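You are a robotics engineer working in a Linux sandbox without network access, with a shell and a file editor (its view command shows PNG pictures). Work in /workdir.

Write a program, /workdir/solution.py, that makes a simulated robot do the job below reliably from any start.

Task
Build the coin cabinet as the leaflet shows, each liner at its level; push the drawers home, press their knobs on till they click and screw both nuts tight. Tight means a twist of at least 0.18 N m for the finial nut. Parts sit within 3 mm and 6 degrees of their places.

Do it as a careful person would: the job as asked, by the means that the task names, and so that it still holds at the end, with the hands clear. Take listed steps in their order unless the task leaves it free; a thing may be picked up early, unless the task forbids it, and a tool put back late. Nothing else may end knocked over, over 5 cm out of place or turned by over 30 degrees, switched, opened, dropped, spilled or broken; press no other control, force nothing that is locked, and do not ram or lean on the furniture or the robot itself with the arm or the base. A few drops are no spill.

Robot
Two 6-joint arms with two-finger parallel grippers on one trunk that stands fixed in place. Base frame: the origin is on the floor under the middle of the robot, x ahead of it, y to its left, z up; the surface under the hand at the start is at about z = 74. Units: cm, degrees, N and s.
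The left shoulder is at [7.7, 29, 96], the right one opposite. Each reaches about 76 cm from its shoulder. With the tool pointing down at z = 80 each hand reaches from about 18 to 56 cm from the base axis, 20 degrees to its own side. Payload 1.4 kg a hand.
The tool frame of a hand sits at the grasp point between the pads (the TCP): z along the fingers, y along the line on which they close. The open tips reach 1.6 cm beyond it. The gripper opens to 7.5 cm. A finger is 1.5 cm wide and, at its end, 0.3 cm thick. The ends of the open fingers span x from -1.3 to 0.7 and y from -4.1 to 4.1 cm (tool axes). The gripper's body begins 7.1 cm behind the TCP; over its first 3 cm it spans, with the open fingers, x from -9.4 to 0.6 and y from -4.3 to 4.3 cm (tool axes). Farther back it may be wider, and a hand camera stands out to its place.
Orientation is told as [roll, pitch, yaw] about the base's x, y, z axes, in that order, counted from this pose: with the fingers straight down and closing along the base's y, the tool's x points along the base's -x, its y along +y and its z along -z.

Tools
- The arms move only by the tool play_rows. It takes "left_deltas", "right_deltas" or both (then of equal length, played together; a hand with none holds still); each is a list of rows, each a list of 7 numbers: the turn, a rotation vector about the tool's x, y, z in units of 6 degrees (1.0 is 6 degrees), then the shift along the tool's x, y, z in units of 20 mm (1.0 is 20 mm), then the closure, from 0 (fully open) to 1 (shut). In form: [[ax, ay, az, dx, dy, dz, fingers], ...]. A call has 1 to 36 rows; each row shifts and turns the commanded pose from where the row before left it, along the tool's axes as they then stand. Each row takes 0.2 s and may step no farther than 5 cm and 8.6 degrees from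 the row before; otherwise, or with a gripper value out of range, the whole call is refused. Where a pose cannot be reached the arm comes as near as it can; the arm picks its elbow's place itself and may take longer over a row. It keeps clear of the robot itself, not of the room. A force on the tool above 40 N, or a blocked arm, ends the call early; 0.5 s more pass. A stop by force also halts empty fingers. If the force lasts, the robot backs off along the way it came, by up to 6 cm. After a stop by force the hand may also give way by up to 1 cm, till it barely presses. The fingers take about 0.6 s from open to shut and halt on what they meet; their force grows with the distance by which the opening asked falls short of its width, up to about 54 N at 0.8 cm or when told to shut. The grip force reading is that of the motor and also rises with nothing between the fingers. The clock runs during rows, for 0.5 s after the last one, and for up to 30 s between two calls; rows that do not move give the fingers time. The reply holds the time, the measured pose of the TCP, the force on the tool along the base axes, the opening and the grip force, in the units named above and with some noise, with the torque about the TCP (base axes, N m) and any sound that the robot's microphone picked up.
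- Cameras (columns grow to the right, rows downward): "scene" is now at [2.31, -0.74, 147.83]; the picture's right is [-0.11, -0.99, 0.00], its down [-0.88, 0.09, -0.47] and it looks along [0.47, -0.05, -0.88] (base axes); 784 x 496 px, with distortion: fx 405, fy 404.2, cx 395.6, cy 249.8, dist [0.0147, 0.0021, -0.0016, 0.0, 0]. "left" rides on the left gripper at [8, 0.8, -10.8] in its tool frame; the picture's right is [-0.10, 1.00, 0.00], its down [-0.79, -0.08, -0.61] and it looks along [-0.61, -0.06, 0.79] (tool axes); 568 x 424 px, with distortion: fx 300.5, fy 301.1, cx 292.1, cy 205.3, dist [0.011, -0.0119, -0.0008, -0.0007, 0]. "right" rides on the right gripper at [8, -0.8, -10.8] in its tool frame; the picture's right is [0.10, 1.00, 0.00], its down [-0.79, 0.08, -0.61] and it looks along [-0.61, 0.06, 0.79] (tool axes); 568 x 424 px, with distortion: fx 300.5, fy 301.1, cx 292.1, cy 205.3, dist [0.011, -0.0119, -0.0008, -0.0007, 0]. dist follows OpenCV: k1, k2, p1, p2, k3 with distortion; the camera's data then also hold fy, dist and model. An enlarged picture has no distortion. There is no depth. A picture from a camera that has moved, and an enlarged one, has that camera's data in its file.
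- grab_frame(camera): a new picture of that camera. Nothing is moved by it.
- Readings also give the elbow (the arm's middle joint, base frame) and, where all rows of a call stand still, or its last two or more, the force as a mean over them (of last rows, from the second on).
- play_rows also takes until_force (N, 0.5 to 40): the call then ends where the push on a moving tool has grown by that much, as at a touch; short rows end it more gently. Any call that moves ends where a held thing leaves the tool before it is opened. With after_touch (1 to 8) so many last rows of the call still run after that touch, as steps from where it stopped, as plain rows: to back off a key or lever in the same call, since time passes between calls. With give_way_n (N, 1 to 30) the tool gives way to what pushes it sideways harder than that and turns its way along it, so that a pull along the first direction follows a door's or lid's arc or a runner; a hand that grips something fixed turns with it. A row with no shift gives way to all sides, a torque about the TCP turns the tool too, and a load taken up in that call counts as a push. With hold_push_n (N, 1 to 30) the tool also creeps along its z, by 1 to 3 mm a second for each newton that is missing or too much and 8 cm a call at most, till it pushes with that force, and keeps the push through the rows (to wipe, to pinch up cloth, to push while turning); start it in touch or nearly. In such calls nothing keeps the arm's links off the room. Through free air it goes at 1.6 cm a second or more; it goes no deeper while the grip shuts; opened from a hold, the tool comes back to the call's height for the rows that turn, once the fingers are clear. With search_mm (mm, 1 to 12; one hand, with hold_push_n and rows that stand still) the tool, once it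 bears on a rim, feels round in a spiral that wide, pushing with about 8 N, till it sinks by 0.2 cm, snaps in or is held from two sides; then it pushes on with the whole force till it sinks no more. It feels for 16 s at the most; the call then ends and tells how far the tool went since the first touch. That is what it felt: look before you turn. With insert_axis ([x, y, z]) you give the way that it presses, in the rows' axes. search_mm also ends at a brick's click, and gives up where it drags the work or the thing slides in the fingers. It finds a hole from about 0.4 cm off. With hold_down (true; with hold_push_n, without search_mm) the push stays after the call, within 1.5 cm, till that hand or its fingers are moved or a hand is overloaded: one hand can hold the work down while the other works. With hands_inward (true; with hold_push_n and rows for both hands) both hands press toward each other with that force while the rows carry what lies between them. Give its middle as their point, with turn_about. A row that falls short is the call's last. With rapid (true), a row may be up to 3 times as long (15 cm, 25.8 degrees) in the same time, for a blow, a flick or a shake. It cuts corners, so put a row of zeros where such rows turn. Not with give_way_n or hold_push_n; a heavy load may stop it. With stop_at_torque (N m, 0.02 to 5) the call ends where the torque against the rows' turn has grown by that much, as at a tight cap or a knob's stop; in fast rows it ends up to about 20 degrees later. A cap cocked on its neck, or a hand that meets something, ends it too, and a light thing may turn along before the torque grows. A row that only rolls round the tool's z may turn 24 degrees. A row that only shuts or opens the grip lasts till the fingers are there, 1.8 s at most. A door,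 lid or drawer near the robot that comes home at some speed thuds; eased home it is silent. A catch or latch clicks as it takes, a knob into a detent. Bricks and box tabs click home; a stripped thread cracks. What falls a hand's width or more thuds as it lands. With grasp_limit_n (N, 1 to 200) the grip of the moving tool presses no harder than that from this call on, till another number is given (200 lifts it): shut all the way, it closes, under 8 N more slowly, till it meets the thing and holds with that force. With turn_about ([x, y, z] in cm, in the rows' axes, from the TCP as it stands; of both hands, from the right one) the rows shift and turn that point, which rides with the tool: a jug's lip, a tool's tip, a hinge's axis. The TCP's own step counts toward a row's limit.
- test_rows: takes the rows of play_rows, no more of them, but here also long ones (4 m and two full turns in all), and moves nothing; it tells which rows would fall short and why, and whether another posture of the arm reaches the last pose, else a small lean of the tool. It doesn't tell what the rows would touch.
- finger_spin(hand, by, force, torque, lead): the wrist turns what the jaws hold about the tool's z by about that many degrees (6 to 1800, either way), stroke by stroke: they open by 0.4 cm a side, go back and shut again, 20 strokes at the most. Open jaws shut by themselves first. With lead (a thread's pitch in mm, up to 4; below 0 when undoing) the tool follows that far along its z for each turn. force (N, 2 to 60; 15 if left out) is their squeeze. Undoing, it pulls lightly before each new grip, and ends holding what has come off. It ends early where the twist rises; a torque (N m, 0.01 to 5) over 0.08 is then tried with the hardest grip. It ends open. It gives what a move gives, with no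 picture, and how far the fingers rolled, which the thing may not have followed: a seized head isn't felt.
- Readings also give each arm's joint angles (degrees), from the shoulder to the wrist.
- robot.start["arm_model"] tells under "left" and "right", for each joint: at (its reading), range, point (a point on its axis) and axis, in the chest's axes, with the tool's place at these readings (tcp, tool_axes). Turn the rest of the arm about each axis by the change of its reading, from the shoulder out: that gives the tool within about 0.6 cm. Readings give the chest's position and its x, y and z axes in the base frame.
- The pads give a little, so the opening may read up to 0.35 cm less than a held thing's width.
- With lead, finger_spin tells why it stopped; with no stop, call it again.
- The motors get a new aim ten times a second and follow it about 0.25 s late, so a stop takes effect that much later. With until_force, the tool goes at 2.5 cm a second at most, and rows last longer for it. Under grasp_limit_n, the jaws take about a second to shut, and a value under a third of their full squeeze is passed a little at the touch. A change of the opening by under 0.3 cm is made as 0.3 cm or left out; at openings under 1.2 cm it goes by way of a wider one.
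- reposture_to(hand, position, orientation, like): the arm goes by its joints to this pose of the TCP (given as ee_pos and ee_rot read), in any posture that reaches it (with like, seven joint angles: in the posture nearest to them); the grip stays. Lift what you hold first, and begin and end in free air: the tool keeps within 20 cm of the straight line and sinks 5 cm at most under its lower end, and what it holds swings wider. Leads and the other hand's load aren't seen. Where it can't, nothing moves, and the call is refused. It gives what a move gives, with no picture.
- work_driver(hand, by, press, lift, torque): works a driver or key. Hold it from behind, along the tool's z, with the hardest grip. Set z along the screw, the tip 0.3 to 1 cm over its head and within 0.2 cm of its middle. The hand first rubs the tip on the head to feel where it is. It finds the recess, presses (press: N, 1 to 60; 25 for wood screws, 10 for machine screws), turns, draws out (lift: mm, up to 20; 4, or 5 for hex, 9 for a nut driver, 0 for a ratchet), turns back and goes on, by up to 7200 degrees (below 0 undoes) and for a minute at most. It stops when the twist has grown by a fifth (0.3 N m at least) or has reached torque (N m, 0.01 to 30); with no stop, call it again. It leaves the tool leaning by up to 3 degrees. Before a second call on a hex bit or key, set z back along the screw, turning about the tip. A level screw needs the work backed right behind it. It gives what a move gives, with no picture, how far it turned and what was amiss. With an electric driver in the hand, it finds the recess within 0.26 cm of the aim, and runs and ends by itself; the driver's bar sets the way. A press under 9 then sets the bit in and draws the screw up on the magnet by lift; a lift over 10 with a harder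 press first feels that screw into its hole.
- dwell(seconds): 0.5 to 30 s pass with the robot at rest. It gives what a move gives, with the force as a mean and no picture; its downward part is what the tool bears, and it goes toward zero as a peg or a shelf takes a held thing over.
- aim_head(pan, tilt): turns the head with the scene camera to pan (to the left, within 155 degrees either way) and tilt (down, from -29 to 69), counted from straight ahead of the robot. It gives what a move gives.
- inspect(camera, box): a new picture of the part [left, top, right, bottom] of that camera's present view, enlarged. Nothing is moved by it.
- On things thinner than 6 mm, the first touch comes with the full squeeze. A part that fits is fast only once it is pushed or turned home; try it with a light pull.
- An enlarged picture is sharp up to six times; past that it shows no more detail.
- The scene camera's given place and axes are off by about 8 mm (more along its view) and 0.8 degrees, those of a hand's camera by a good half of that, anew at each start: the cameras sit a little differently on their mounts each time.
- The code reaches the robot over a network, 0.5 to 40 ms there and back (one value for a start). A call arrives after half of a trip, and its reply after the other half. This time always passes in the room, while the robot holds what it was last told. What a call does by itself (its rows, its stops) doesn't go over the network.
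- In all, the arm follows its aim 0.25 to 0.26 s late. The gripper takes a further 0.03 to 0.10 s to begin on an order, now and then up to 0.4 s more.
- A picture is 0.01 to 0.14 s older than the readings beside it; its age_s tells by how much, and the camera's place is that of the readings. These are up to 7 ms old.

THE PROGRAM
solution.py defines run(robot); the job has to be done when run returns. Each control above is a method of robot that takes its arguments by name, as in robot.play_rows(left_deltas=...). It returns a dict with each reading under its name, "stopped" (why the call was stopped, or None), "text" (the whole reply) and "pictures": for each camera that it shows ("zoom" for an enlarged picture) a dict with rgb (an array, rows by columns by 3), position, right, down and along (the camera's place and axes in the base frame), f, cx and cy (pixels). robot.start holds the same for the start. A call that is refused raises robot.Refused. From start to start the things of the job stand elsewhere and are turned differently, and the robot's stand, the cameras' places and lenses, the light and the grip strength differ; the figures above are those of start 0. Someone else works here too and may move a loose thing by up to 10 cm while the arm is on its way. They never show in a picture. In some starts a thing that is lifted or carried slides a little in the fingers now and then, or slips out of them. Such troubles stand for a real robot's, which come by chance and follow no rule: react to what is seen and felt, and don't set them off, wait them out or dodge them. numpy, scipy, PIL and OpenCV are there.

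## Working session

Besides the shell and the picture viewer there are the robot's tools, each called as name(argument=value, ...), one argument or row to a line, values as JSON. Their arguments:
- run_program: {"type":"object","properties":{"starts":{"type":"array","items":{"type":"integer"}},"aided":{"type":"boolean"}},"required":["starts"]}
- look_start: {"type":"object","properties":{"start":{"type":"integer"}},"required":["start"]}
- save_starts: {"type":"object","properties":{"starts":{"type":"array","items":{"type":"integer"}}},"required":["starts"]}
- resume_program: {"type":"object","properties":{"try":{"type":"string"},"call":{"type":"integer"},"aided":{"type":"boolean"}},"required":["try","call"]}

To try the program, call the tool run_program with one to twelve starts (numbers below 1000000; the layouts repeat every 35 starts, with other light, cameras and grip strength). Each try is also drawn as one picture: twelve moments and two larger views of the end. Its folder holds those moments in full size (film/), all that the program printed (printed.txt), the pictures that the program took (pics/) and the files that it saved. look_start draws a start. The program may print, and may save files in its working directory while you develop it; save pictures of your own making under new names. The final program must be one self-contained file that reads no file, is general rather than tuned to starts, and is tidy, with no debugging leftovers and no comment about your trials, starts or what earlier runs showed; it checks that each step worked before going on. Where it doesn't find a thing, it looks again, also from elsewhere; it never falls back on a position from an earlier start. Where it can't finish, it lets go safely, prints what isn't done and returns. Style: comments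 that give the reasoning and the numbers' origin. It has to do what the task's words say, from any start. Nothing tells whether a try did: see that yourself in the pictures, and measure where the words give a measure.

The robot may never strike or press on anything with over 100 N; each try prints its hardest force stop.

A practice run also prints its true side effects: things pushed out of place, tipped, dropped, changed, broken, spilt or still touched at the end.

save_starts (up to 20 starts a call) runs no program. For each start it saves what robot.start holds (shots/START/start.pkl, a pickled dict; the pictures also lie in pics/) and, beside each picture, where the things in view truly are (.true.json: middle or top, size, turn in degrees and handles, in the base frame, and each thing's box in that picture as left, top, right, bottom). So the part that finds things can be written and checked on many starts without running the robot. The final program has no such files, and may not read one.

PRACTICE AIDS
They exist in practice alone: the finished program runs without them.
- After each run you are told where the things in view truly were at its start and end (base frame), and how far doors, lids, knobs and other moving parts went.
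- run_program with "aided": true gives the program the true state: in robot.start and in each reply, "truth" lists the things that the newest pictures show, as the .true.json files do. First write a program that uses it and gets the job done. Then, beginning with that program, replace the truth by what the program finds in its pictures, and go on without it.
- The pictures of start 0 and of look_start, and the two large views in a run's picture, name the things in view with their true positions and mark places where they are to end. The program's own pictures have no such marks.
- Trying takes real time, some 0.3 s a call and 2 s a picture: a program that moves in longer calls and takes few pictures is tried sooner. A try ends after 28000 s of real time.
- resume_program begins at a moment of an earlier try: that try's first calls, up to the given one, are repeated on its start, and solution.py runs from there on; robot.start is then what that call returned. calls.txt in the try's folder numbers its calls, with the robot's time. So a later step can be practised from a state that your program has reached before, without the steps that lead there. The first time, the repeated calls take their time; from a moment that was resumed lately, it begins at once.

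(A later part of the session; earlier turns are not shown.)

```bash
cd /workdir; cat src/0_head.py src/a_math.py src/b_parts.py
```

```text
"""Builds the coin cabinet with two soft arms, guided by the head's and the hands' cameras."""
import contextlib
import itertools
import math
import re
import pickle, sys, time  #DBG

import cv2
import numpy as np
from scipy.linalg import block_diag
from scipy.optimize import linear_sum_assignment
from scipy.spatial.distance import cdist
from scipy.spatial.transform import Rotation
# ---------------------------------------------------------------------------
# Poses are 4 x 4 matrices in cm; angles that people read are in degrees.
# ---------------------------------------------------------------------------
EX, EY, EZ = np.eye(3)


def unit(v):
    v = np.asarray(v, float)
    return v / np.linalg.norm(v, axis=-1, keepdims=True)


def turn(vector):
    """Rotation matrix of a rotation vector in radians."""
    return cv2.Rodrigues(np.asarray(vector, float))[0]


def rot(axis, degrees):
    return turn(np.asarray(axis, float) * math.radians(degrees))


def shortest_turn(a, b):
    """The rotation that takes the unit vector a to b."""
    axis = np.cross(a, b)
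    return turn(unit(axis + 1e-12) * math.atan2(np.linalg.norm(axis), a @ b))


def rotvec(R):
    return Rotation.from_matrix(R[:3, :3]).as_rotvec()


def pose(p=(0, 0, 0), R=None):
    T = np.eye(4)
    T[:3, 3] = p
    if R is not None:
        T[:3, :3] = R
    return T


def flat_pose(x, y, z, yaw):
    return pose((x, y, z), rot(EZ, yaw))


def inv(T):
    return pose(-T[:3, :3].T @ T[:3, 3], T[:3, :3].T)


def at(T, points):
    return np.asarray(points, float) @ T[:3, :3].T + T[:3, 3]


def shifted(T, v):
    """One pose or many, moved by v in the parent's axes."""
    T = np.array(T)
    T[..., :3, 3] += v
    return T


def nudged(T, twist):
    """T shifted by twist[:3] and turned about its own origin by twist[3:], in its parent's axes."""
    return pose(T[:3, 3] + twist[:3], turn(twist[3:]) @ T[:3, :3])


def gap(A, B):
    """The twist for which nudged(B, twist) is A."""
    return np.r_[A[:3, 3] - B[:3, 3], rotvec(A[:3, :3] @ B[:3, :3].T)]


def apart(A, B):
    """Distance (cm) and angle (degrees) between two poses."""
    d = gap(A, B)
    return np.linalg.norm(d[:3]), math.degrees(np.linalg.norm(d[3:]))


def yaw_of(T):
    return math.degrees(math.atan2(T[1, 0], T[0, 0]))


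def wrap(angle, period=360.0):
    return (angle + period / 2) % period - period / 2


def spread(shift, angle):
    """Covariance of a twist from its standard deviations in cm and degrees."""
    return np.diag(np.r_[np.broadcast_to(shift, 3), np.radians(np.broadcast_to(angle, 3))] ** 2)


def box_distance(points, lo, hi):
    """Signed distance of points (n, 3) from boxes (m, 3), as (n, m)."""
    d = np.maximum(lo - points[:, None], points[:, None] - hi)
    return np.linalg.norm(np.maximum(d, 0), axis=2) + np.minimum(d.max(2), 0)


def corners(lo, hi):
    return np.array(list(itertools.product(*zip(lo, hi))))


def spaced(a, b, step):
    """Evenly spaced values from a to b, both included, at most step apart."""
    return np.linspace(a, b, math.ceil(np.linalg.norm(np.subtract(b, a)) / step) + 1)
# ---------------------------------------------------------------------------
# Shapes
# ---------------------------------------------------------------------------
EDGE_NOISE = 0.4    # pixels
SHAPE_ERROR = 0.025  # cm
PIXEL_CENTRE = -0.5


class Shape:
    """Boxes that hide and collide, and edges that a camera can see."""
    step = 0.2   # cm between the samples along an edge

    def __init__(self):
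        self.lo, self.hi = np.zeros((0, 3)), np.zeros((0, 3))
        self.points, self.along = np.zeros((0, 3)), np.zeros((0, 3))
        self.rods = []

    def solid(self, xs, ys, zs):
        span = np.sort([xs, ys, zs], axis=1)
        self.lo, self.hi = np.vstack([self.lo, span[:, 0]]), np.vstack([self.hi, span[:, 1]])
        self.bounds = self.lo.min(0), self.hi.max(0)
        self.corners = corners(*self.bounds)

    def edge(self, a, b):
        a, b = np.array(a, float), np.array(b, float)
        length = np.linalg.norm(b - a)
        n = int(round(length, 1) / self.step + 0.5) - 1
        if n > 0:
            self.points = np.vstack([self.points, np.linspace(a, b, n + 2)[1:-1]])
            self.along = np.vstack([self.along, np.tile((b - a) / length, (n, 1))])

    def frame(self, xs, ys, zs):
        """The edges of a box or, where one span is a single number, of a rectangle."""
        spans = [np.atleast_1d(s) for s in (xs, ys, zs)]
        for k in range(3):
            if len(spans[k]) == 2:
                for corner in itertools.product(*[s[:1] if i == k else s for i, s in enumerate(spans)]):
                    self.edge(corner, [spans[k][1] if i == k else c for i, c in enumerate(corner)])

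    def block(self, xs, ys, zs):
        self.solid(xs, ys, zs)
        self.frame(xs, ys, zs)

    def ring(self, centre, radius, axis=2):
        u, v = np.eye(3)[(axis + 1) % 3], np.eye(3)[(axis + 2) % 3]
        a = np.linspace(0, 2 * np.pi, max(16, int(2 * np.pi * radius / self.step)), endpoint=False)[:, None]
        self.points = np.vstack([self.points, centre + radius * (np.cos(a) * u + np.sin(a) * v)])
        self.along = np.vstack([self.along, np.cos(a) * v - np.sin(a) * u])

    def rod(self, a, b, radius):
        """A round bar; its two contours depend on where it is seen from."""
        a, b = np.array(a, float), np.array(b, float)
        n = max(3, int(round(np.linalg.norm(b - a), 1) / self.step))
        self.rods.append((np.linspace(a, b, n), unit(b - a), radius))

    def outline(self, eye):
        points, along = [self.points], [self.along]
        for line, axis, radius in self.rods:
            side = unit(np.cross(axis, eye - line[0]))
            points += [line + radius * side, line - radius * side]
            along += [np.tile(axis, (2 * len(line), 1))]
        return np.vstack(points), np.vstack(along)


class Turned(Shape):
    """A round part, from its profile of (z, radius) points; only its contour is trusted, as brass glints."""
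    step = 0.06

    def __init__(self, profile, boxes):
        super().__init__()
        self.profile = np.array(profile, float)
        for radius, zs in boxes:
            self.solid(both(radius), both(radius), zs)

    def outline(self, eye):
        z, r = self.profile.T
        dz, dr = np.diff(z), np.diff(r)
        # A band of the profile faces the eye within this angle of the eye's bearing.
        limit = (r[:-1] * dz + dr * (eye[2] - z[:-1])) / np.maximum(math.hypot(*eye[:2]) * dz, 1e-9)
        half = np.arccos(np.clip(limit, -1, 1))
        corners = np.array([(k, half[i]) for i in range(len(dz)) for k in (i, i + 1)])
        path = np.c_[z[corners[:, 0].astype(int)], r[corners[:, 0].astype(int)], corners[:, 1]]
        samples = []
        for a, b in zip(path, path[1:]):
            if a[2] == b[2] and a[2] in (0, np.pi):
                continue
            n = max(1, round(math.hypot(*(b - a)[:2], a[1] * (b[2] - a[2])) / self.step))
            samples += [(a + (b - a) * (i + 0.5) / n, b - a) for i in range(n) if np.abs(b - a).max() > 1e-6]
        (height, radius, angle), (up, out, around) = np.array(samples).transpose(1, 2, 0)
        points, along = [], []
        for hand in (-1, 1):
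            bearing = math.atan2(eye[1], eye[0]) + hand * angle
            radial = np.c_[np.cos(bearing), np.sin(bearing), 0 * bearing]
            points.append(radius[:, None] * radial + height[:, None] * EZ)
            along.append(out[:, None] * radial + (hand * around * radius)[:, None] * np.cross(EZ, radial) + up[:, None] * EZ)
        points, along = np.vstack(points), unit(np.vstack(along) + 1e-9)
        ray = points[:, None] + np.linspace(0.1, 3, 20)[:, None] * unit(eye - points)[:, None]
        inside = np.hypot(ray[..., 0], ray[..., 1]) < np.interp(ray[..., 2], z, r, 0, 0) - 0.02
        shown = ~inside.any(1)
        return points[shown], along[shown]


def both(x):
    return -x, x


# The kit, measured in the cameras' pictures. Each part's frame lies under its middle, with x
# toward the cabinet's back and y to the left as it is built in; the plinth's frame is the cabinet's.
TABLE_Z, TRAY_HEIGHT, TOP_REST = 74.0, 0.8, 1.6
PLINTH_HEIGHT, ROD_Y, ROD_TIP = 1.68, 6.5, 15.9
SIDE_FOOT, SIDE_HEIGHT, RAIL_TOPS = 1.38, 12.0, (3.33, 6.14, 8.95)
TOP_FOOT, TOP_THICKNESS = SIDE_FOOT + SIDE_HEIGHT, 1.17
DRAWER_FRONT, DRAWER_LEVELS = -5.46, (PLINTH_HEIGHT,) + tuple(SIDE_FOOT + z for z in RAIL_TOPS)
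DRAWER_LENGTH, DRAWER_WALL, LINER_SEAT = 9.57, 1.2, (4.94, 0, 0.36)
KNOB_HOLE, PIN_LENGTH = 1.32, 0.7
WELL_RADII = {'green': 0.95, 'red': 1.01, 'blue': 1.12, 'orange': 1.28}


def plinth_shape():
    s = Shape()
    s.block(both(6.6), both(8.5), (0, PLINTH_HEIGHT))
    s.frame(-6.68, both(2.22), (0.27, 1.45))
    for k in both(1):
        s.frame(both(5.59), (k * 5.76, k * 7.3), PLINTH_HEIGHT)
        s.rod((0, k * ROD_Y, PLINTH_HEIGHT + 0.3), (0, k * ROD_Y, ROD_TIP - 0.4), 0.24)
        s.solid(both(0.16), (k * ROD_Y - 0.16, k * ROD_Y + 0.16), (PLINTH_HEIGHT, ROD_TIP))
    return s


def side_shape(inward):
    s = Shape()
    s.block(both(5.5), both(0.66), (0, SIDE_HEIGHT))
    s.ring((0, 0, SIDE_HEIGHT), 0.35)
    proud = (inward * 0.66, inward * 1.22)
    for z in RAIL_TOPS:
        s.block((-5.42, 4.12), proud, (z - 0.3, z))
    for strip in ((4.12, 4.5), (5.12, 5.49)):
        s.block(strip, proud, (0.53, SIDE_HEIGHT - 0.53))
    return s


def back_shape():
    s = Shape()
    s.block(both(0.25), both(5.75), (0, 11.5))
    return s


def drawer_shape():
    """Its frame lies under the middle of the front face."""
    s = Shape()
    s.block((0, 0.79), both(5.74), (0, 2.3))
    s.ring((0, 0, KNOB_HOLE), 0.34, 0)
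    s.frame((0.79, 9.57), both(5.73), (0, 1.2))
    s.frame((0.79, 9.09), both(5.22), (0.36, 1.2))
    s.solid((0.79, 9.57), both(5.73), (0, 0.36))
    s.solid((9.09, 9.57), both(5.73), (0, 1.2))
    for k in both(1):
        s.solid((0.79, 9.57), (k * 5.22, k * 5.73), (0, 1.2))
    return s


def liner_shape(well):
    s = Shape()
    s.block(both(4.05), both(5.1), (0, 0.55))
    s.block(both(0.21), both(1.35), (0.55, 1.8))
    for x, y in itertools.product(both(2.2), (-3.3, 0, 3.3)):
        s.ring((x, y, 0.55), well)
    return s


def top_shape():
    s = Shape()
    s.block(both(6.1), both(8.0), (0, TOP_THICKNESS))
    s.block((-2.76, 1.1), both(2.96), (TOP_THICKNESS, 2.4))
    s.frame((4.48, 5.08), both(4.54), TOP_THICKNESS)
    for y in both(ROD_Y):
        s.ring((0, y, TOP_THICKNESS), 0.35)
    return s


def board_shape():
    s = Shape()
    s.block(both(0.3), both(4.5), (0, 4.0))
    s.frame(-0.31, both(3.65), (1.69, 3.6))
    return s


def tray_shape(half_width, holders):
    s = Shape()
    s.block(both(17.24), both(half_width), (0, TRAY_HEIGHT))
    s.frame(both(16.77), both(half_width - 0.47), TRAY_HEIGHT)
    for xs, ys, height in holders:
        s.block(xs, ys, (TRAY_HEIGHT, TRAY_HEIGHT + height))
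    return s


def slab(xs, ys, zs):
    s = Shape()
    s.solid(xs, ys, zs)
    return s


KNOB_HOLDERS = [(-14.0 + 5.2 * i, -13.22) for i in range(4)]
SHAPES = {
    'plinth': plinth_shape(), 'left side': side_shape(-1), 'right side': side_shape(1), 'back': back_shape(),
    'drawer': drawer_shape(), 'top': top_shape(), 'board': board_shape(),
    **{colour: liner_shape(well) for colour, well in WELL_RADII.items()},
    # A knob's frame lies where its pin leaves it, with z away from the pin.
    'knob': Turned([(-0.7, 0), (-0.7, 0.29), (-0.63, 0.35), (0, 0.35), (0, 0.7), (0.4, 0.9), (1.5, 0.9), (1.8, 0.6), (1.8, 0)],
                   [(0.3, (-0.7, 0)), (0.8, (0, 1.8))]),
    'nut': Turned([(0, 0), (0, 1.3), (1.6, 1.3), (1.6, 1.24), (1.95, 1.02), (2.25, 0.58), (2.42, 0)],
                  [(1.15, (0, 1.8)), (0.7, (1.8, 2.4))]),
    'left tray': tray_shape(15.5, [((8.55, 11.45), (2.85, 15.15), 0.3), ((8.55, 11.45), (-15.15, -2.85), 0.3),
                                   ((14.38, 16.02), both(6.49), 2.3)]),
    'right tray': tray_shape(15.97, [((14.3, 16.2), (-14.73, -4.35), 1.1)]
                             + [((x - 1.02, x + 1.02), (y - 1.02, y + 1.02), 0.68) for x, y in KNOB_HOLDERS]),
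}
# The top lies on battens.
SHAPES['right tray'].solid((4.9, 16.7), (-0.6, 15.0), (TRAY_HEIGHT, TOP_REST - 0.05))
```

```bash
cd /workdir; cat src/c_vision.py src/d_kin.py
```

```text
# ---------------------------------------------------------------------------
# Seeing: the known shapes are laid over the pictures and pulled onto the edges in them.
# ---------------------------------------------------------------------------
class Body:
    """A part, a hand or a camera: a pose in its parent's frame and how well that is known."""

    def __init__(self, name, shape=None, T=None, cov=None, parent=None):
        self.name, self.shape, self.parent = name, shape, parent
        self.T = np.eye(4) if T is None else T
        self.cov = spread(1, 3) if cov is None else cov

    @property
    def world(self):
        return self.T if self.parent is None else self.parent.world @ self.T

    def attach(self, parent):
        world = self.world
        self.parent = parent
        self.T = world if parent is None else inv(parent.world) @ world

    def lineage(self):
        return [self] + ([] if self.parent is None else self.parent.lineage())


def camera_pose(picture):
    axes = np.column_stack([picture['right'], picture['down'], picture['along']])
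    return pose(picture['position'], Rotation.from_matrix(axes).as_matrix())


class View:
    """One picture with its lens. The camera is a Body, so that a fit can correct it."""

    def __init__(self, picture, camera):
        self.camera = camera
        self.rgb = np.ascontiguousarray(picture['rgb'])
        self.size = np.array(self.rgb.shape[1::-1])
        self.f = np.array([picture['f'], picture.get('fy', picture['f'])], float)
        self.centre = np.array([picture['cx'], picture['cy']], float) + PIXEL_CENTRE
        self.dist = np.array(picture.get('dist', np.zeros(5)), float)
        # A soft logarithm makes an edge in shadow count like one in the light.
        self.tone = np.log(cv2.GaussianBlur(self.rgb.astype(np.float32), (0, 0), 0.7) + 25.0)
        self.usable = np.zeros(self.rgb.shape[:2], np.uint8)
        self.usable[3:-5, 3:-3] = 1

    def project(self, points):
        """Pixels and depths of points in the base frame."""
        c = at(inv(self.camera.world), points)
        depth = c[..., 2]
        x, y = (np.clip(c[..., i] / np.maximum(depth, 0.1), -2, 2) for i in (0, 1))
        k1, k2, p1, p2, k3 = self.dist
        r2 = np.minimum(x * x + y * y, 2.5)
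        radial = 1 + r2 * (k1 + r2 * (k2 + r2 * k3))
        xd = x * radial + 2 * p1 * x * y + p2 * (r2 + 2 * x * x)
        yd = y * radial + p1 * (r2 + 2 * y * y) + 2 * p2 * x * y
        return np.stack([xd, yd], -1) * self.f + self.centre, depth

    def rays(self, pixels):
        K = np.array([[self.f[0], 0, self.centre[0]], [0, self.f[1], self.centre[1]], [0, 0, 1]])
        xy = cv2.undistortPoints(np.asarray(pixels, float).reshape(-1, 1, 2), K, self.dist)[:, 0]
        return unit(np.c_[xy, np.ones(len(xy))]) @ self.camera.world[:3, :3].T

    def on_level(self, pixels, z):
        """Where the rays through these pixels meet the level z."""
        d, eye = self.rays(pixels), self.camera.world[:3, 3]
        return eye + d * ((z - eye[2]) / d[:, 2:])

    def shows(self, pixels):
        px = np.rint(pixels).astype(int)
        ok = np.all((px >= 0) & (px < self.size), axis=-1)
        px = np.clip(px, 0, self.size - 1)
        return ok & (self.usable[px[..., 1], px[..., 0]] > 0)

    def cover(self, points):
        """Leave out the part of the picture that a solid with these corners takes up."""
        fill_hull(self.usable, self.project(points)[0], 0)

    def cover_balls(self, centres, radii):
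        sight = unit(centres - self.camera.world[:3, 3])
        u = unit(np.cross(sight, self.camera.world[:3, 1]))
        angles = np.linspace(0, 2 * np.pi, 10, endpoint=False)[:, None, None]
        pixels, depths = self.project(centres + (1.1 * radii + 0.2)[:, None] * (np.cos(angles) * u + np.sin(angles) * np.cross(sight, u)))
        for k in np.flatnonzero(depths.min(0) > 1):
            fill_hull(self.usable, pixels[:, k], 0)

    def sample(self, image, pixels):
        grid = np.asarray(pixels, np.float32)
        shape = grid.shape[:-1]
        grid = grid.reshape(shape[0], -1, 2)
        out = cv2.remap(image, grid[..., 0], grid[..., 1], cv2.INTER_LINEAR, borderMode=cv2.BORDER_REPLICATE)
        return out.reshape(shape + image.shape[2:])


def hidden(points, eye, bodies):
    """Which points are cut off from the eye by a solid of one of the bodies."""
    out = np.zeros(len(points), bool)
    start = points + 0.04 * unit(eye - points)
    for body in bodies:
        back = inv(body.world)
        p = at(back, start)
        d = at(back, eye) - p
        d[np.abs(d) < 1e-9] = 1e-9
        lo, hi = body.shape.bounds
        a, b = (lo - p) / d, (hi - p) / d
        near = np.flatnonzero(~out & (np.maximum(np.minimum(a, b).max(1), 0) < np.minimum(np.maximum(a, b).min(1), 1)))
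        if len(near):
            p, d = p[near, None], d[near, None]
            a, b = (body.shape.lo + 0.005 - p) / d, (body.shape.hi - 0.005 - p) / d
            out[near] = (np.maximum(np.minimum(a, b).max(2), 0) < np.minimum(np.maximum(a, b).min(2), 1)).any(1)
    return out


class Trace:
    """The visible outline of one body in one view, with the picture's edges across it."""

    def __init__(self, view, body, blockers, reach):
        self.view, self.body, self.reach = view, body, reach
        T, eye = body.world, view.camera.world[:3, 3]
        local, along = body.shape.outline(at(inv(T), eye))
        points = at(T, local)
        px, depth = view.project(points)
        step = view.project(at(T, local + 0.02 * along))[0] - px
        length = np.linalg.norm(step, axis=1)
        per_cm = view.f[0] / np.maximum(depth, 1)
        # Edges seen end on tell nothing, and samples nearer than 3 pixels tell the same.
        keep = (depth > 2) & view.shows(px) & (length > 0.005 * per_cm)
        share = np.minimum(length / 0.02 * body.shape.step / 3.0, 1)
        keep &= np.diff(np.floor(np.cumsum(share)), prepend=0) > 0
        self.index = np.flatnonzero(keep)
        blockers = [b for b in blockers if b is not body or not isinstance(b.shape, Turned)]
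        if len(self.index):
            self.index = self.index[~hidden(points[self.index], eye, blockers)]
        self.local, self.pixels = local[self.index], px[self.index]
        self.noise = np.hypot(EDGE_NOISE, SHAPE_ERROR * per_cm[self.index])
        self.count = len(self.index)
        if self.count:
            tangent = unit(step[self.index])
            self.normal = tangent[:, ::-1] * (1, -1)
            if reach:
                self.read_edges(tangent)

    def read_edges(self, tangent):
        view = self.view
        across = np.arange(-self.reach - 3, self.reach + 4)
        line = self.pixels[:, None] + across[:, None] * self.normal[:, None]
        strip = line[:, :, None] + np.arange(-2, 3)[:, None] * tangent[:, None, None]
        tone = view.sample(view.tone, strip).mean(2)
        slope = (tone[:, 2:] - tone[:, :-2]) / 2
        grey = slope.mean(2, keepdims=True)
        # A change of hue counts more than one of brightness, which grain and shadows also make.
        power = np.sqrt(grey[..., 0] ** 2 + 2 * ((slope - grey) ** 2).sum(2))
        left, mid, right = power[:, 1:-3], power[:, 2:-2], power[:, 3:-1]
        crisp = mid - 0.7 * np.minimum(power[:, :-4], power[:, 4:])
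        peak = (mid > left) & (mid >= right) & view.shows(line[:, 3:-3])
        self.strength = np.where(peak, np.clip((crisp - 0.006) / 0.03, 0, 1), 0)
        self.offset = across[3:-3] + 0.5 * (left - right) / np.minimum(left - 2 * mid + right, -1e-9) * peak

    def moved(self):
        """How far each sample now lies across its edge from where the picture was read."""
        return ((self.view.project(at(self.body.world, self.local))[0] - self.pixels) * self.normal).sum(1)

    def slopes(self, free):
        """Derivatives of moved() by the twists of the free bodies."""
        view = self.view
        points = at(self.body.world, self.local)
        cam = view.camera.world
        c = at(inv(cam), points)
        n = self.normal * view.f
        g = (np.c_[n, -(n * c[:, :2]).sum(1) / c[:, 2]] / c[:, 2:]) @ cam[:3, :3].T
        J = np.zeros((self.count, 6 * len(free)))
        carried, carrying = self.body.lineage(), view.camera.lineage()
        for i, body in enumerate(free):
            sign = (body in carried) - (body in carrying)
            if sign:
                axes = np.eye(3) if body.parent is None else body.parent.world[:3, :3]
                J[:, 6 * i:6 * i + 6] = sign * np.c_[g @ axes, np.cross(points - body.world[:3, 3], g) @ axes]
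        return J

    def match(self, width):
        """Per sample, the way to the likeliest edge within about width pixels, and its weight."""
        way = self.offset - self.moved()[:, None]
        merit = self.strength * np.exp(-0.5 * (way / width) ** 2)
        best = merit.argmax(1)
        rows = np.arange(self.count)
        return way[rows, best], merit[rows, best]

    def commit(self):
        """Forget all edges but the ones on which the samples lie now."""
        way = np.abs(self.offset - self.moved()[:, None]) + 99 * (self.strength == 0)
        self.strength = self.strength * ((way == way.min(1, keepdims=True)) & (way < 1.2 + self.noise[:, None]))


def coarse_search(traces, free, prior, rng):
    """The twist, drawn from the prior, under which most samples fall on edges."""
    J = np.vstack([t.slopes(free) for t in traces])
    reach = traces[0].reach
    strength = np.vstack([t.strength for t in traces]).astype(np.float32)
    pick = rng.permutation(len(J))[:500]
    J, strength = J[pick], strength[pick]
    root = np.linalg.cholesky(prior)
    # Search along the few directions of the prior that move the outline most.
    _, gain, basis = np.linalg.svd(J @ root / math.sqrt(len(J)), full_matrices=False)
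    basis = basis[gain > 0.5]
    if not len(basis):
        return np.zeros(len(prior))
    gain = gain[:len(basis)]
    A = (J @ root @ basis.T).astype(np.float32)
    rows = np.arange(len(J))[:, None] * (2 * reach + 3)
    draws = rng.normal(size=(len(basis), 2500)) * 1.3
    draws[:, 0] = 0
    for width in np.geomspace(max(reach / 8, 1.2), 1.0, 5):
        ridge = np.zeros_like(strength)
        for k in range(-int(3 * width), int(3 * width) + 1):
            moved = np.roll(strength, k, 1)
            moved[:, :max(k, 0)] = moved[:, moved.shape[1] + min(k, 0):] = 0
            ridge = np.maximum(ridge, moved * math.exp(-0.5 * (k / width) ** 2))
        ridge = np.pad(ridge, ((0, 0), (1, 1))).ravel()
        cols = np.clip(np.rint(A @ draws.astype(np.float32)).astype(int) + reach + 1, 0, 2 * reach + 2)
        score = ridge[rows + cols].mean(0) - 0.002 * (draws ** 2).sum(0)
        elite = draws[:, np.argsort(-score)[:40]]
        draws = np.repeat(elite, 25, 1)
        draws += rng.normal(size=draws.shape) * np.minimum(0.7 * width / gain, 0.6)[:, None]
        draws[:, ::25] = elite
    return root @ basis.T @ elite[:, 0]


def doubt_of(bodies):
    return block_diag(*[b.cov + 1e-12 * np.eye(6) for b in bodies])


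def nudge_all(bodies, twist):
    for i, body in enumerate(bodies):
        body.T = nudged(body.T, twist[6 * i:6 * i + 6])


def refine(traces, free, start, widths):
    """Least squares on the traces' matches, and on the free bodies' poses as they were at the start.

    Each free body gets its new covariance as .found_cov.
    """
    info = np.linalg.inv(doubt_of(free))
    for width in widths:
        off = np.concatenate([gap(b.T, T) for b, T in zip(free, start)])
        H, pull = info.copy(), -info @ off
        for t in traces:
            way, weight = t.match(width)
            J = t.slopes(free)
            # Neighbouring samples share their errors: a trace counts as 30 samples at most.
            weight = weight * min(1, 30 / t.count) / t.noise ** 2
            H += J.T @ (J * weight[:, None])
            pull += J.T @ (way * weight)
        nudge_all(free, np.linalg.solve(H, pull))
    cov = np.linalg.inv(H)
    for i, body in enumerate(free):
        body.found_cov = cov[6 * i:6 * i + 6, 6 * i:6 * i + 6]


def fit(views, seen, free, blockers, searches=None):
    """Correct the poses of the free bodies so that the seen ones lie on the views' edges.

    searches lists pairs like (seen, free) for which a coarse search comes first. Returns the traces.
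    """
    rng = np.random.default_rng(0)
    start = [b.T for b in free]

    def trace(bodies, reach):
        traces = [Trace(v, b, blockers, reach) for v in views for b in bodies]
        return [t for t in traces if t.count >= 3]

    for shown, moved in [(seen, free)] if searches is None else searches:
        traces = trace(shown, 0)
        if traces:
            J = np.vstack([t.slopes(moved) for t in traces])
            doubt = np.percentile(np.sqrt(((J @ doubt_of(moved)) * J).sum(1)), 85)
            if doubt > 1.0:
                traces = trace(shown, int(np.clip(3 * doubt + 2, 5, 70)))
                nudge_all(moved, coarse_search(traces, moved, doubt_of(moved), rng))
    for widths in ((2.5, 2.0, 1.5), (1.5, 1.0, 1.0, 0.8, 0.8)):
        traces = trace(seen, 6)
        refine(traces, free, start, widths)
    return traces


def support(traces, bodies):
    """The share of the bodies' visible outline that lies on edges, and the number of samples that do."""
    good = total = 0
    for t in traces:
        if t.body in bodies:
            way, weight = t.match(0.7 + 0.7 * t.noise[:, None])
            good, total = good + int(((np.abs(way) < 0.8 + t.noise) & (weight > 0.15)).sum()), total + t.count
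    return good / max(total, 1), good
# ---------------------------------------------------------------------------
# The arm's geometry, reduced from robot.start["arm_model"]. Joint vectors here are
# (azimuth, shoulder, elbow, wrist pitch, wrist yaw, roll) in degrees, the last two
# counted from a straight wrist with the camera under it. All functions take many at once.
# ---------------------------------------------------------------------------
SHOULDER_OUT, UPPER_ARM, FOREARM, FOREARM_BEND, WRIST_LINK = 2.0, 26.4, 25.22, 13.76, 7.4
TCP_FROM_WRIST = np.array([4.4, 0.0, 16.64])
JOINT_LOW = np.array([-100, -88, 2, -88, -88, -118.0])
JOINT_HIGH = np.array([100, 118, 175, 88, 88, 118.0])


def skeleton(q, base):
    """Shoulder, elbow, forearm's end, wrist centre and wrist motor as (..., 5, 3), and the tool's pose."""
    azimuth, shoulder, elbow, pitch, yaw, roll = np.moveaxis(np.radians(q), -1, 0)[..., None]
    out = np.cos(azimuth) * EX + np.sin(azimuth) * EY
    across = np.cos(azimuth) * EY - np.sin(azimuth) * EX

    def leaning(angle):
        return np.sin(angle) * out + np.cos(angle) * EZ

    link, under = leaning(shoulder + elbow + pitch), leaning(shoulder + elbow + pitch + np.pi / 2)
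    steps = [base + SHOULDER_OUT * out, UPPER_ARM * leaning(shoulder),
             FOREARM * leaning(shoulder + elbow - math.radians(FOREARM_BEND)), WRIST_LINK * link, -4.5 * under]
    joints = np.cumsum(np.stack(steps, -2), -2)
    z = np.cos(yaw) * link + np.sin(yaw) * across
    side = np.cos(yaw) * across - np.sin(yaw) * link
    T = np.zeros(np.shape(q)[:-1] + (4, 4))
    T[..., :3, 0] = np.cos(roll) * under + np.sin(roll) * side
    T[..., :3, 1] = np.cos(roll) * side - np.sin(roll) * under
    T[..., :3, 2] = z
    T[..., :3, 3] = joints[..., 3, :] + T[..., :3, :3] @ TCP_FROM_WRIST
    T[..., 3, 3] = 1
    return joints, T


def posture(T, base, offsets=0):
    """Joint readings for tool poses, and how many degrees they keep from the limits (< 0: beyond)."""
    x, z = T[..., :3, 0], T[..., :3, 2]
    wrist = T[..., :3, 3] - T[..., :3, :3] @ TCP_FROM_WRIST - base
    azimuth = np.arctan2(wrist[..., 1], wrist[..., 0])
    c, s = np.cos(azimuth), np.sin(azimuth)
    yaw = np.arcsin(np.clip(c * z[..., 1] - s * z[..., 0], -1, 1))
    lean = np.arctan2(c * z[..., 0] + s * z[..., 1], z[..., 2]) % (2 * np.pi)
    x_out, x_across = c * x[..., 0] + s * x[..., 1], c * x[..., 1] - s * x[..., 0]
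    x_link = np.sin(lean) * x_out + np.cos(lean) * x[..., 2]
    roll = np.arctan2(np.cos(yaw) * x_across - np.sin(yaw) * x_link, np.cos(lean) * x_out - np.sin(lean) * x[..., 2])
    r = np.hypot(wrist[..., 0], wrist[..., 1]) - SHOULDER_OUT - WRIST_LINK * np.sin(lean)
    h = wrist[..., 2] - WRIST_LINK * np.cos(lean)
    cos_bend = (r * r + h * h - UPPER_ARM ** 2 - FOREARM ** 2) / (2 * UPPER_ARM * FOREARM)
    bend = np.arccos(np.clip(cos_bend, -1, 1))
    shoulder = np.arctan2(r, h) - np.arctan2(FOREARM * np.sin(bend), UPPER_ARM + FOREARM * np.cos(bend))
    elbow = bend + math.radians(FOREARM_BEND)
    q = np.degrees(np.stack([azimuth, shoulder, elbow, lean - shoulder - elbow, yaw, roll], -1)) - offsets
    slack = np.minimum(q - JOINT_LOW, JOINT_HIGH - q).min(-1)
    # Near full stretch a centimetre of reach counts like 5 degrees of a joint.
    return q, np.minimum(slack, 5 * (UPPER_ARM + FOREARM - np.hypot(r, h)))


def line(A, B, step=1.0, angle=5.0):
    """Poses from A (left out) straight to B, no farther apart than step (cm) and angle."""
    distance, turned = apart(A, B)
    n = max(1, math.ceil(distance / step), math.ceil(turned / angle))
    d = gap(B, A)
    return [nudged(A, d * i / n) for i in range(1, n + 1)]
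```

```bash
cd /workdir; cat src/e_find.py src/f_plan.py
```

```text
# ---------------------------------------------------------------------------
# Finding things with no idea where they are: the head's pictures are redrawn as seen from
# straight above, and each part's upper face is tried at every place and turn.
# ---------------------------------------------------------------------------
MAP_CORNER, MAP_SIZE, MAP_STEP, POOL = np.array([12.0, -64.0]), (720, 1280), 0.1, 4
# Colours as log(red / green), log(blue / green) and log(green), less those of the table top,
# which takes out the light's and the camera's cast.
COLOURS = {'mahogany': (0.37, 0.0, -0.72), 'tray': (-0.13, 0.2, 0.0), 'green': (-0.76, -0.05, -0.27),
           'red': (0.73, 0.19, -0.9), 'blue': (-0.53, 0.75, -0.57), 'orange': (0.34, -0.47, -0.38)}
# For each kind: the height of the face that is searched for, and its colour.
FACES = {'left tray': (TRAY_HEIGHT, 'tray'), 'right tray': (TRAY_HEIGHT, 'tray'), 'plinth': (PLINTH_HEIGHT, 'mahogany'),
         'top': (TOP_THICKNESS, 'mahogany'), 'left side': (SIDE_HEIGHT, 'mahogany'), 'right side': (SIDE_HEIGHT, 'mahogany'),
         'back': (11.5, None), 'drawer': (1.2, None), 'board': (4.0, 'mahogany'),
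         **{colour: (0.55, colour) for colour in WELL_RADII}}


def log_colour(rgb):
    red, green, blue = np.moveaxis(np.log(np.asarray(rgb, np.float32) + 4), -1, 0)
    return np.stack([red - green, blue - green, green], -1)


def likeness(colour, name):
    return np.exp(-0.5 * (((colour - np.float32(COLOURS[name])) / np.float32((0.1, 0.1, 0.5))) ** 2).sum(-1))


def cell_of(xy):
    return (np.asarray(xy)[..., :2] - MAP_CORNER) / MAP_STEP


def fill_hull(image, pixels, value=1):
    """Paint the convex hull of (column, row) points."""
    hull = cv2.convexHull(np.rint(np.clip(pixels, -5000, 5000) * 8).astype(np.int32))
    cv2.fillConvexPoly(image, hull, value, cv2.LINE_8, 3)


class Overview:
    """The head camera's pictures of the whole table, coarsest first."""

    def __init__(self, views):
        self.views, self.eye = views, views[0].camera.world[:3, 3]
        self.maps, self.table = {}, 0
        colour = self.from_above(TABLE_Z)[::5, ::5].reshape(-1, 3)
        wood = (colour[:, 0] > 0.15) & (colour[:, 0] < 0.55) & (colour[:, 1] < -0.25) & (colour[:, 2] > 4.2)
        self.maps, self.table = {}, np.median(colour[wood], 0)

    def from_above(self, level):
        level = round(level, 1)
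        if level not in self.maps:
            # The way from the table into a picture is smooth: it is worked out at every 8th cell.
            cells = np.moveaxis(np.mgrid[3.5:MAP_SIZE[0]:8, 3.5:MAP_SIZE[1]:8], 0, -1)
            points = np.dstack([cells * MAP_STEP + MAP_CORNER, np.full(cells.shape[:2], level)])
            rgb = np.zeros(MAP_SIZE + (3,), np.uint8)
            for view in self.views:
                pixels = cv2.resize(view.project(points)[0].astype(np.float32), MAP_SIZE[::-1])
                shown = cv2.remap(view.usable, pixels, None, cv2.INTER_NEAREST) > 0
                np.copyto(rgb, view.sample(view.rgb, pixels), where=shown[..., None])
            self.maps[level] = np.where(rgb.any(2, keepdims=True), log_colour(rgb) - self.table, np.float32(0))
        return self.maps[level]

    def flattened(self, points, level):
        """The cells, as (column, row), on which points fall in the view from above."""
        return cell_of(self.eye + (points - self.eye) * ((level - self.eye[2]) / (points[:, 2:] - self.eye[2])))[:, ::-1]

    def layers(self, level, material):
        """Pooled maps of edges in 8 directions, then of the material, then of its absence."""
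        colour = self.from_above(level)
        smooth = cv2.GaussianBlur(colour * np.float32((1.5, 1.5, 1)), (0, 0), 1.0)
        dx, dy = (cv2.Sobel(smooth, -1, *order, scale=1 / 8) for order in ((0, 1), (1, 0)))
        xx, yy, xy = ((a * b) @ np.ones(3, np.float32) for a, b in ((dx, dx), (dy, dy), (dx, dy)))
        layers = []
        for k in range(8):
            c, s = math.cos(k * np.pi / 8), math.sin(k * np.pi / 8)
            across, along = s * s * xx - 2 * s * c * xy + c * c * yy, c * c * xx + 2 * s * c * xy + s * s * yy
            edge = np.clip((np.sqrt(np.abs(across)) - np.sqrt(np.abs(along)) - 0.015) / 0.04, 0, 1)
            layers.append(cv2.dilate(edge, np.ones((7, 7))))
        like = cv2.blur(likeness(colour, material), (5, 5)) if material else 0 * xx
        return np.rint(100 * np.array(layers + [like, 1 - like])[:, ::POOL, ::POOL]).astype(np.int16)

    def guesses(self, kind, foot, yaws, count, near=None):
        """The poses at which the kind's upper face matches best, within near = (point, radius)."""
        shape, (height, material) = SHAPES[kind], FACES[kind]
        on_face = np.flatnonzero(np.abs(shape.points[:, 2] - height) < 1e-6)
        on_face = on_face[np.linspace(0, len(on_face) - 1, 90).astype(int)]
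        lo, hi = shape.points[on_face, :2].min(0), shape.points[on_face, :2].max(0)
        inset = np.minimum(0.8, (hi - lo) / 2)
        rim = np.array([(a, b) for a in np.linspace(0, 1, 9) for b in np.linspace(0, 1, 9) if {a, b} & {0, 1}])
        spots = np.vstack([shape.points[on_face, :2], lo + inset + rim * (hi - lo - 2 * inset), lo - 0.8 + rim * (hi - lo + 1.6)])
        headings = np.arctan2(shape.along[on_face, 1], shape.along[on_face, 0])
        pad = 66
        layers = np.pad(self.layers(foot + height, material), ((0, 0), (pad, pad), (pad, pad)))
        rows, columns = np.array(MAP_SIZE) // POOL
        scores = np.zeros((len(yaws), rows, columns), np.int16)
        for score, yaw in zip(scores, np.radians(yaws)):
            cells = np.rint(spots @ turn(yaw * EZ)[:2, :2].T / (MAP_STEP * POOL)).astype(int) + pad
            which = np.r_[np.rint((headings + yaw) * 8 / np.pi).astype(int) % 8, [8] * len(rim), [9] * len(rim)]
            for k, (i, j) in zip(which, cells):
                score += layers[k, i:i + rows, j:j + columns]
        places = np.moveaxis(np.mgrid[:rows, :columns], 0, -1) * MAP_STEP * POOL + MAP_CORNER
        if near is not None:
            scores[:, np.linalg.norm(places - near[0][:2], axis=-1) > near[1]] = 0
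        found = []
        for _ in range(count):
            k, i, j = np.unravel_index(scores.argmax(), scores.shape)
            found.append(flat_pose(*places[i, j], foot, yaws[k]))
            scores[np.abs(wrap(yaws - yaws[k])) < 15, max(i - 4, 0):i + 5, max(j - 4, 0):j + 5] = 0
        return found

    def coloured(self, part):
        """Whether a liner has its own colour; the other parts are told apart by their shapes."""
        if part.kind not in WELL_RADII:
            return True
        spots = [(x, y, 0.55) for x in (-3.5, -0.8, 0.8, 3.5) for y in (-4.5, -1.7, 1.7, 4.5)]
        view = self.views[0]
        colour = log_colour(view.sample(view.rgb, view.project(at(part.world, spots))[0])) - self.table
        return max(WELL_RADII, key=lambda name: likeness(colour, name).sum()) == part.kind

    def brass(self, level, known):
        """How much each cell looks like brass: as red as the table, far less blue, and not dark."""
        colour = cv2.GaussianBlur(self.from_above(level), (0, 0), 0.8)
        mask = np.clip((-colour[..., 1] - 0.15) / 0.2, 0, 1) * np.clip((0.3 - colour[..., 0]) / 0.08, 0, 1)
        mask *= colour[..., 2] > -1.2
        # The glints are white; they lie inside the patches.
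        mask = cv2.morphologyEx(mask, cv2.MORPH_CLOSE, cv2.getStructuringElement(cv2.MORPH_ELLIPSE, (7, 7)))
        for body in known:
            for lo, hi in zip(body.shape.lo, body.shape.hi):
                fill_hull(mask, self.flattened(at(body.world, corners(lo - 0.1, hi + 0.1)), level), 0)
        return mask

    def silhouette(self, body, level, corner, size):
        patch = np.zeros(size, np.float32)
        ring = np.array([(math.cos(a), math.sin(a), 0) for a in np.linspace(0, 2 * np.pi, 16, endpoint=False)])
        rings = [self.flattened(at(body.world, r * ring + z * EZ), level) - corner[::-1] for z, r in body.shape.profile]
        for a, b in zip(rings, rings[1:]):
            fill_hull(patch, np.vstack([a, b]))
        return patch

    def explain(self, mask, level, body):
        """Shift a round part onto the brass near it. Returns how well they agree, from 0 to 1."""
        corner = np.rint(self.flattened(at(body.T, [(0, 0, 0.8)]), level)[0, ::-1]).astype(int) - 30
        patch = self.silhouette(body, level, corner, (61, 61))
        window = cv2.getRectSubPix(mask, (77, 77), tuple(float(c) for c in corner[::-1] + 30))
        # Brass just outside of the silhouette speaks against it as much as a gap inside.
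        halo = cv2.dilate(patch, cv2.getStructuringElement(cv2.MORPH_ELLIPSE, (13, 13))) - patch
        inside, outside = (cv2.matchTemplate(window, image, cv2.TM_CCORR) for image in (patch, halo))
        _, agreement, _, (j, i) = cv2.minMaxLoc(inside / (patch.sum() + outside))
        body.T = shifted(body.T, (np.array([i, j, 8]) - 8) * MAP_STEP)
        return agreement


def sheet_corners(view, table):
    """The leaflet's corners in the picture, clockwise from the top left: the topmost large white patch."""
    colour = log_colour(cv2.blur(view.rgb, (2, 2))) - table
    white = (colour[..., 1] > 0.25) & (colour[..., 2] > -0.1) & (np.abs(colour[..., 0] + 0.15) < 0.2) & (view.usable > 0)
    white = cv2.morphologyEx(white.astype(np.uint8), cv2.MORPH_OPEN, np.ones((3, 3)))
    outlines = cv2.findContours(cv2.dilate(white, np.ones((2, 2))), cv2.RETR_EXTERNAL, cv2.CHAIN_APPROX_SIMPLE)[0]
    large = [o for o in outlines if cv2.contourArea(o) > 3000]
    if not large:
        return None
    hull = cv2.convexHull(min(large, key=lambda o: o[:, 0, 1].min()))
    quad = cv2.approxPolyN(hull.astype(np.float32), 4).reshape(4, 2)
    return quad[np.argsort(np.arctan2(*(quad - quad.mean(0)).T[::-1]))]


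# The leaflet is an A3 sheet that leans back by 30 degrees. The parts boxes of its steps 4 to 7
# show each level's liner at these places, in cm from the top left corner.
SHEET, SHEET_LEAN = (42.0, 29.7), 30
LINER_ICONS = ((29.2, 3.9), (37.3, 3.9), (4.9, 12.6), (13.0, 12.6))


def liner_order(view, quad):
    """The liners' colours from the lowest drawer up; quad holds the sheet's corners in the view."""
    H = cv2.getPerspectiveTransform(np.float32([(0, 0), (1, 0), (1, 1), (0, 1)]) * np.float32(SHEET), np.float32(quad))
    # Hue and strength of the printed colours against the white paper, as in log_colour.
    prints = {'green': (-0.7, -0.2), 'red': (1.0, 0.0), 'blue': (-0.5, 0.55), 'orange': (0.55, -0.7)}
    match = []
    for icon in LINER_ICONS:
        spots = np.dstack(np.meshgrid(np.linspace(-1.1, 0.9, 21), np.linspace(-0.8, 0.8, 17))) + icon
        colour = log_colour(view.sample(view.rgb, cv2.perspectiveTransform(spots, H))).reshape(-1, 3)
        tint = colour[:, :2] - np.median(colour[:, :2], 0)
        tint = tint[np.argsort(-np.linalg.norm(tint, axis=1))[:25]].mean(0)
        match.append(unit(list(prints.values())) @ unit(tint))
    levels, colours = linear_sum_assignment(match, maximize=True)
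    sure = np.array(match)[levels, colours].min() > 0.6
    return [list(prints)[k] for k in colours] if sure else None
# ---------------------------------------------------------------------------
# Keeping clear: the arm is a cloud of balls (x, y, z, radius), the room a set of boxes.
# The hand's sizes come from the data sheet and from its outline in the head's camera.
# ---------------------------------------------------------------------------
FULL_OPENING, FINGERTIP = 7.5, 1.6
# A finger is a wedge with a flat inner face. Per z of the tool: x from, x to, thickness.
FINGER = np.array([(-6.5, -9.4, 1.0, 2.7), (-5, -9.2, 0.9, 2.4), (-4, -6.2, 0.85, 2.0), (-3, -4.6, 0.8, 1.5),
                   (-1.5, -3.2, 0.72, 0.9), (0, -2.1, 0.68, 0.55), (FINGERTIP, -0.8, 0.65, 0.3)])
TRAVEL_MARGIN = 1.3     # cm; the soft arm trails its path by up to a centimetre
JOINT_REACH = np.array([0.75, 0.75, 0.65, 0.4, 0.3, 0.2])    # cm that a degree of each joint moves the hand


def finger_balls():
    balls = []
    for z in 1.45 - np.cumsum(np.r_[0, np.linspace(0.3, 0.8, 14)]):
        lo, hi, thickness = (np.interp(z, FINGER[:, 0], FINGER[:, k]) for k in (1, 2, 3))
        r = thickness / 2
        balls += [(x, r, z, r) for x in spaced(lo + r, hi - r, max(0.5, 1.5 * r))]
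        if r > 0.4:
            balls += [(x, thickness - 0.2, z, 0.2) for x in (lo + 0.2, hi - 0.2)]
    return np.array(balls)


def palm_balls():
    rail = [(x, y, -7.5, 1.25) for x in spaced(-8.5, 0.2, 1.5) for y in spaced(-3.6, 3.6, 1.5)]
    motor = [(-4.4, 0, z, 3.1) for z in (-10.5, -12.5, -14.5)] + [(-8.2, y, -9.6, 1.7) for y in both(0.7)]
    camera = [(x, 0, -12.3, 1.9) for x in (0, 2.2, 4.4, 6.6)] + [(9.0, y, -12.1, 2.1) for y in both(0.8)]
    return np.array(rail + motor + camera)


FINGER_BALLS, PALM_BALLS = finger_balls(), palm_balls()
# The links' balls as weights on the skeleton's points, and their radii with a margin.
LINK_WEIGHTS = np.vstack([np.linspace(a, b, n + 1)[1:] for a, b, n in zip(np.eye(5), np.eye(5)[1:], (6, 7, 2, 1))])
LINK_RADII = np.repeat([5.0, 4.8, 4.2, 4.0], (6, 7, 2, 1))


def hand_balls(opening):
    finger = FINGER_BALLS + (0, opening / 2, 0, 0)
    return np.vstack([finger, finger * (1, -1, 1, 1), PALM_BALLS])


def skin(body, frame):
    """Points on the faces of the body's boxes, as balls in the given frame."""
    points = []
    for lo, hi in zip(body.shape.lo, body.shape.hi):
        grid = np.stack(np.meshgrid(*[spaced(a, b, 1.2) for a, b in zip(lo, hi)]), -1).reshape(-1, 3)
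        points.append(grid[((grid == lo) | (grid == hi)).any(1)])
    points = at(inv(frame) @ body.world, np.vstack(points))
    return np.c_[points, np.zeros(len(points))]


def placed(balls, T):
    """The balls' centres at each of the poses, as (poses, balls, 3)."""
    return balls[:, :3] @ np.swapaxes(T[:, :3, :3], 1, 2) + T[:, None, :3, 3]


def clearance(centres, radii, bodies, cap=TRAVEL_MARGIN):
    """For each set of centres, the least gap between its balls and the bodies, up to cap."""
    points, radius = centres.reshape(-1, 3), np.tile(radii, len(centres))
    low, high = np.ascontiguousarray(points.T) - radius - cap, np.ascontiguousarray(points.T) + radius + cap
    lowest, highest = low.min(1), high.max(1)
    gaps = np.full(len(points), cap)
    for body in bodies:
        T = body.world
        box = at(T, body.shape.corners)
        lo, hi = box.min(0), box.max(0)
        if np.all(lowest < hi) and np.all(highest > lo):
            near = np.flatnonzero(np.all(low < hi[:, None], 0) & np.all(high > lo[:, None], 0))
            if len(near):
                distance = box_distance(at(inv(T), points[near]), body.shape.lo, body.shape.hi).min(1)
                gaps[near] = np.minimum(gaps[near], distance - radius[near])
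    return gaps.reshape(centres.shape[:2]).min(1)


class Limb:
    """An arm's geometry, with what the cameras have shown about the errors of its readings.

    The errors are a twist of the arm's base (cm, radians), a fixed offset of each joint and a
    second offset of each that changes as the arm moves (degrees). Postures are readings.
    """
    DRIFT = np.array([0.08, 0.12, 0.12, 0.35, 0.35, 0.35])

    def __init__(self, side):
        self.side, self.base = side, np.array([6.0, 30.0 * side, 96.0])
        self.errors = np.zeros(18)
        self.doubt = block_diag(spread((1.2, 1.2, 0.6), 0.8), np.diag(np.r_[[0.5] * 3, [2.5] * 3, self.DRIFT] ** 2))
        self.q, self.opening, self.other = np.zeros(6), FULL_OPENING, None

    def mounting(self, errors):
        return nudged(pose(self.base), errors[:6]) @ pose(-self.base)

    def forward(self, q, errors=None):
        """The skeleton's points and the tool's pose as they truly are at the readings q."""
        errors = self.errors if errors is None else errors
        joints, T = skeleton(q + errors[6:12] + errors[12:], self.base)
        return at(self.mounting(errors), joints), self.mounting(errors) @ T

    def backward(self, T):
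        return posture(inv(self.mounting(self.errors)) @ T, self.base, self.errors[6:12] + self.errors[12:])

    def balls(self):
        """The whole arm where it is now, without the small balls of the fingers' upper corners."""
        joints, T = self.forward(self.q)
        hand = hand_balls(self.opening)
        hand = hand[hand[:, 3] != 0.2]
        return np.vstack([at(T, hand[:, :3]), LINK_WEIGHTS @ joints]), np.r_[hand[:, 3], LINK_RADII]

    def room(self, q, bodies, opening, cargo=None, wary=True):
        """The clearance at each posture from the bodies and, if wary, from the other arm."""
        joints, T = self.forward(q)
        hand = hand_balls(opening) if cargo is None else np.vstack([hand_balls(opening), cargo])
        centres, radii = np.hstack([placed(hand, T), LINK_WEIGHTS @ joints]), np.r_[hand[:, 3], LINK_RADII]
        room = clearance(centres, radii, bodies)
        if wary:
            theirs, sizes = self.other.balls()
            reach = radii + sizes.max() + TRAVEL_MARGIN
            i, j = np.nonzero(np.all((centres > theirs.min(0) - reach[:, None]) & (centres < theirs.max(0) + reach[:, None]), 2))
            if len(i):
                np.minimum.at(room, i, (cdist(centres[i, j], theirs) - sizes).min(1) - radii[j] - 0.7)
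        return room

    def route(self, goal, bodies, opening, cargo=None, upright=None):
        """Postures that lead from here to the goal through free air, or None.

        upright is a direction in the tool's frame that has to stay within 25 degrees of straight up.
        """
        ends = np.array([self.q, goal])
        end_places, end_room = self.forward(ends)[1][:, :3, 3], self.room(ends, bodies, opening, cargo)

        def free(q):
            T = self.forward(q)[1]
            # The full margin is asked for only away from the two ends, which may be tight.
            need = np.minimum((end_room + slope * cdist(T[:, :3, 3], end_places)).min(1), margin) - 0.05
            level = upright is None or (T[:, 2, :3] @ upright > math.cos(math.radians(25)))
            return (self.room(q, bodies, opening, cargo) >= need) & level

        def advance(a, b):
            """The farthest posture on the way from a to b that can be come to, and whether it is b."""
            q = spaced(a * JOINT_REACH, b * JOINT_REACH, 0.8) / JOINT_REACH
            for i in range(1, len(q), 12):
                good = free(q[i:i + 12])
                if not good.all():
                    return q[max(0, i + good.argmin() - 3)], False
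            return b, True

        def grow(tree, target):
            """A tree is a list of ways from its root; the one that ends nearest to the target is carried on."""
            way = tree[cdist([target * JOINT_REACH], [w[-1] * JOINT_REACH for w in tree]).argmin()]
            end, arrived = advance(way[-1], target)
            if np.abs(end - way[-1]).max() > 0.1:
                tree += [way + [(way[-1] + end) / 2], way + [(way[-1] + end) / 2, end]]
                way = tree[-1]
            return way, arrived

        def sample(scatter):
            """A posture near the straight way, with the hand drawn back and raised."""
            while True:
                q = ends[0] + np.clip(rng.uniform(-0.3, 1.3), 0, 1) * (ends[1] - ends[0]) + scatter * rng.normal(size=6)
                T = self.forward(q)[1]
                if upright is not None:
                    T[:3, :3] = shortest_turn(T[:3, :3] @ upright, EZ) @ T[:3, :3]
                inward = unit((self.base - T[:3, 3]) * (1, 1, 0))
                q, slack = self.backward(shifted(T, rng.random(3) ** 2 @ [22 * EZ, -10 * T[:3, 2], 15 * inward]))
                if slack > 2 or rng.random() < 0.02:
                    return np.clip(q, JOINT_LOW + 2, JOINT_HIGH - 2)

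        slope, margin = 0.2, TRAVEL_MARGIN
        if advance(*ends)[1]:
            return ends
        # Two trees grow from the ends, by turns toward a random posture and toward each other.
        rng, trees = np.random.default_rng(0), [[[q]] for q in ends]
        for i in range(600):
            if i == 80:
                slope, margin = 0.05, 0.7 * TRAVEL_MARGIN
            mine = grow(trees[i % 2], sample(min(i / 6, 25)))[0]
            theirs, met = grow(trees[1 - i % 2], mine[-1])
            if met:
                rest, way = (mine + theirs[::-1])[::1 - 2 * (i % 2)], [ends[0]]
                while len(rest) > 1:
                    rest = rest[next(k for k in range(len(rest) - 1, 0, -1) if k == 1 or advance(rest[0], rest[k])[1]):]
                    way.append(rest[0])
                return np.array(way)
        return None
```

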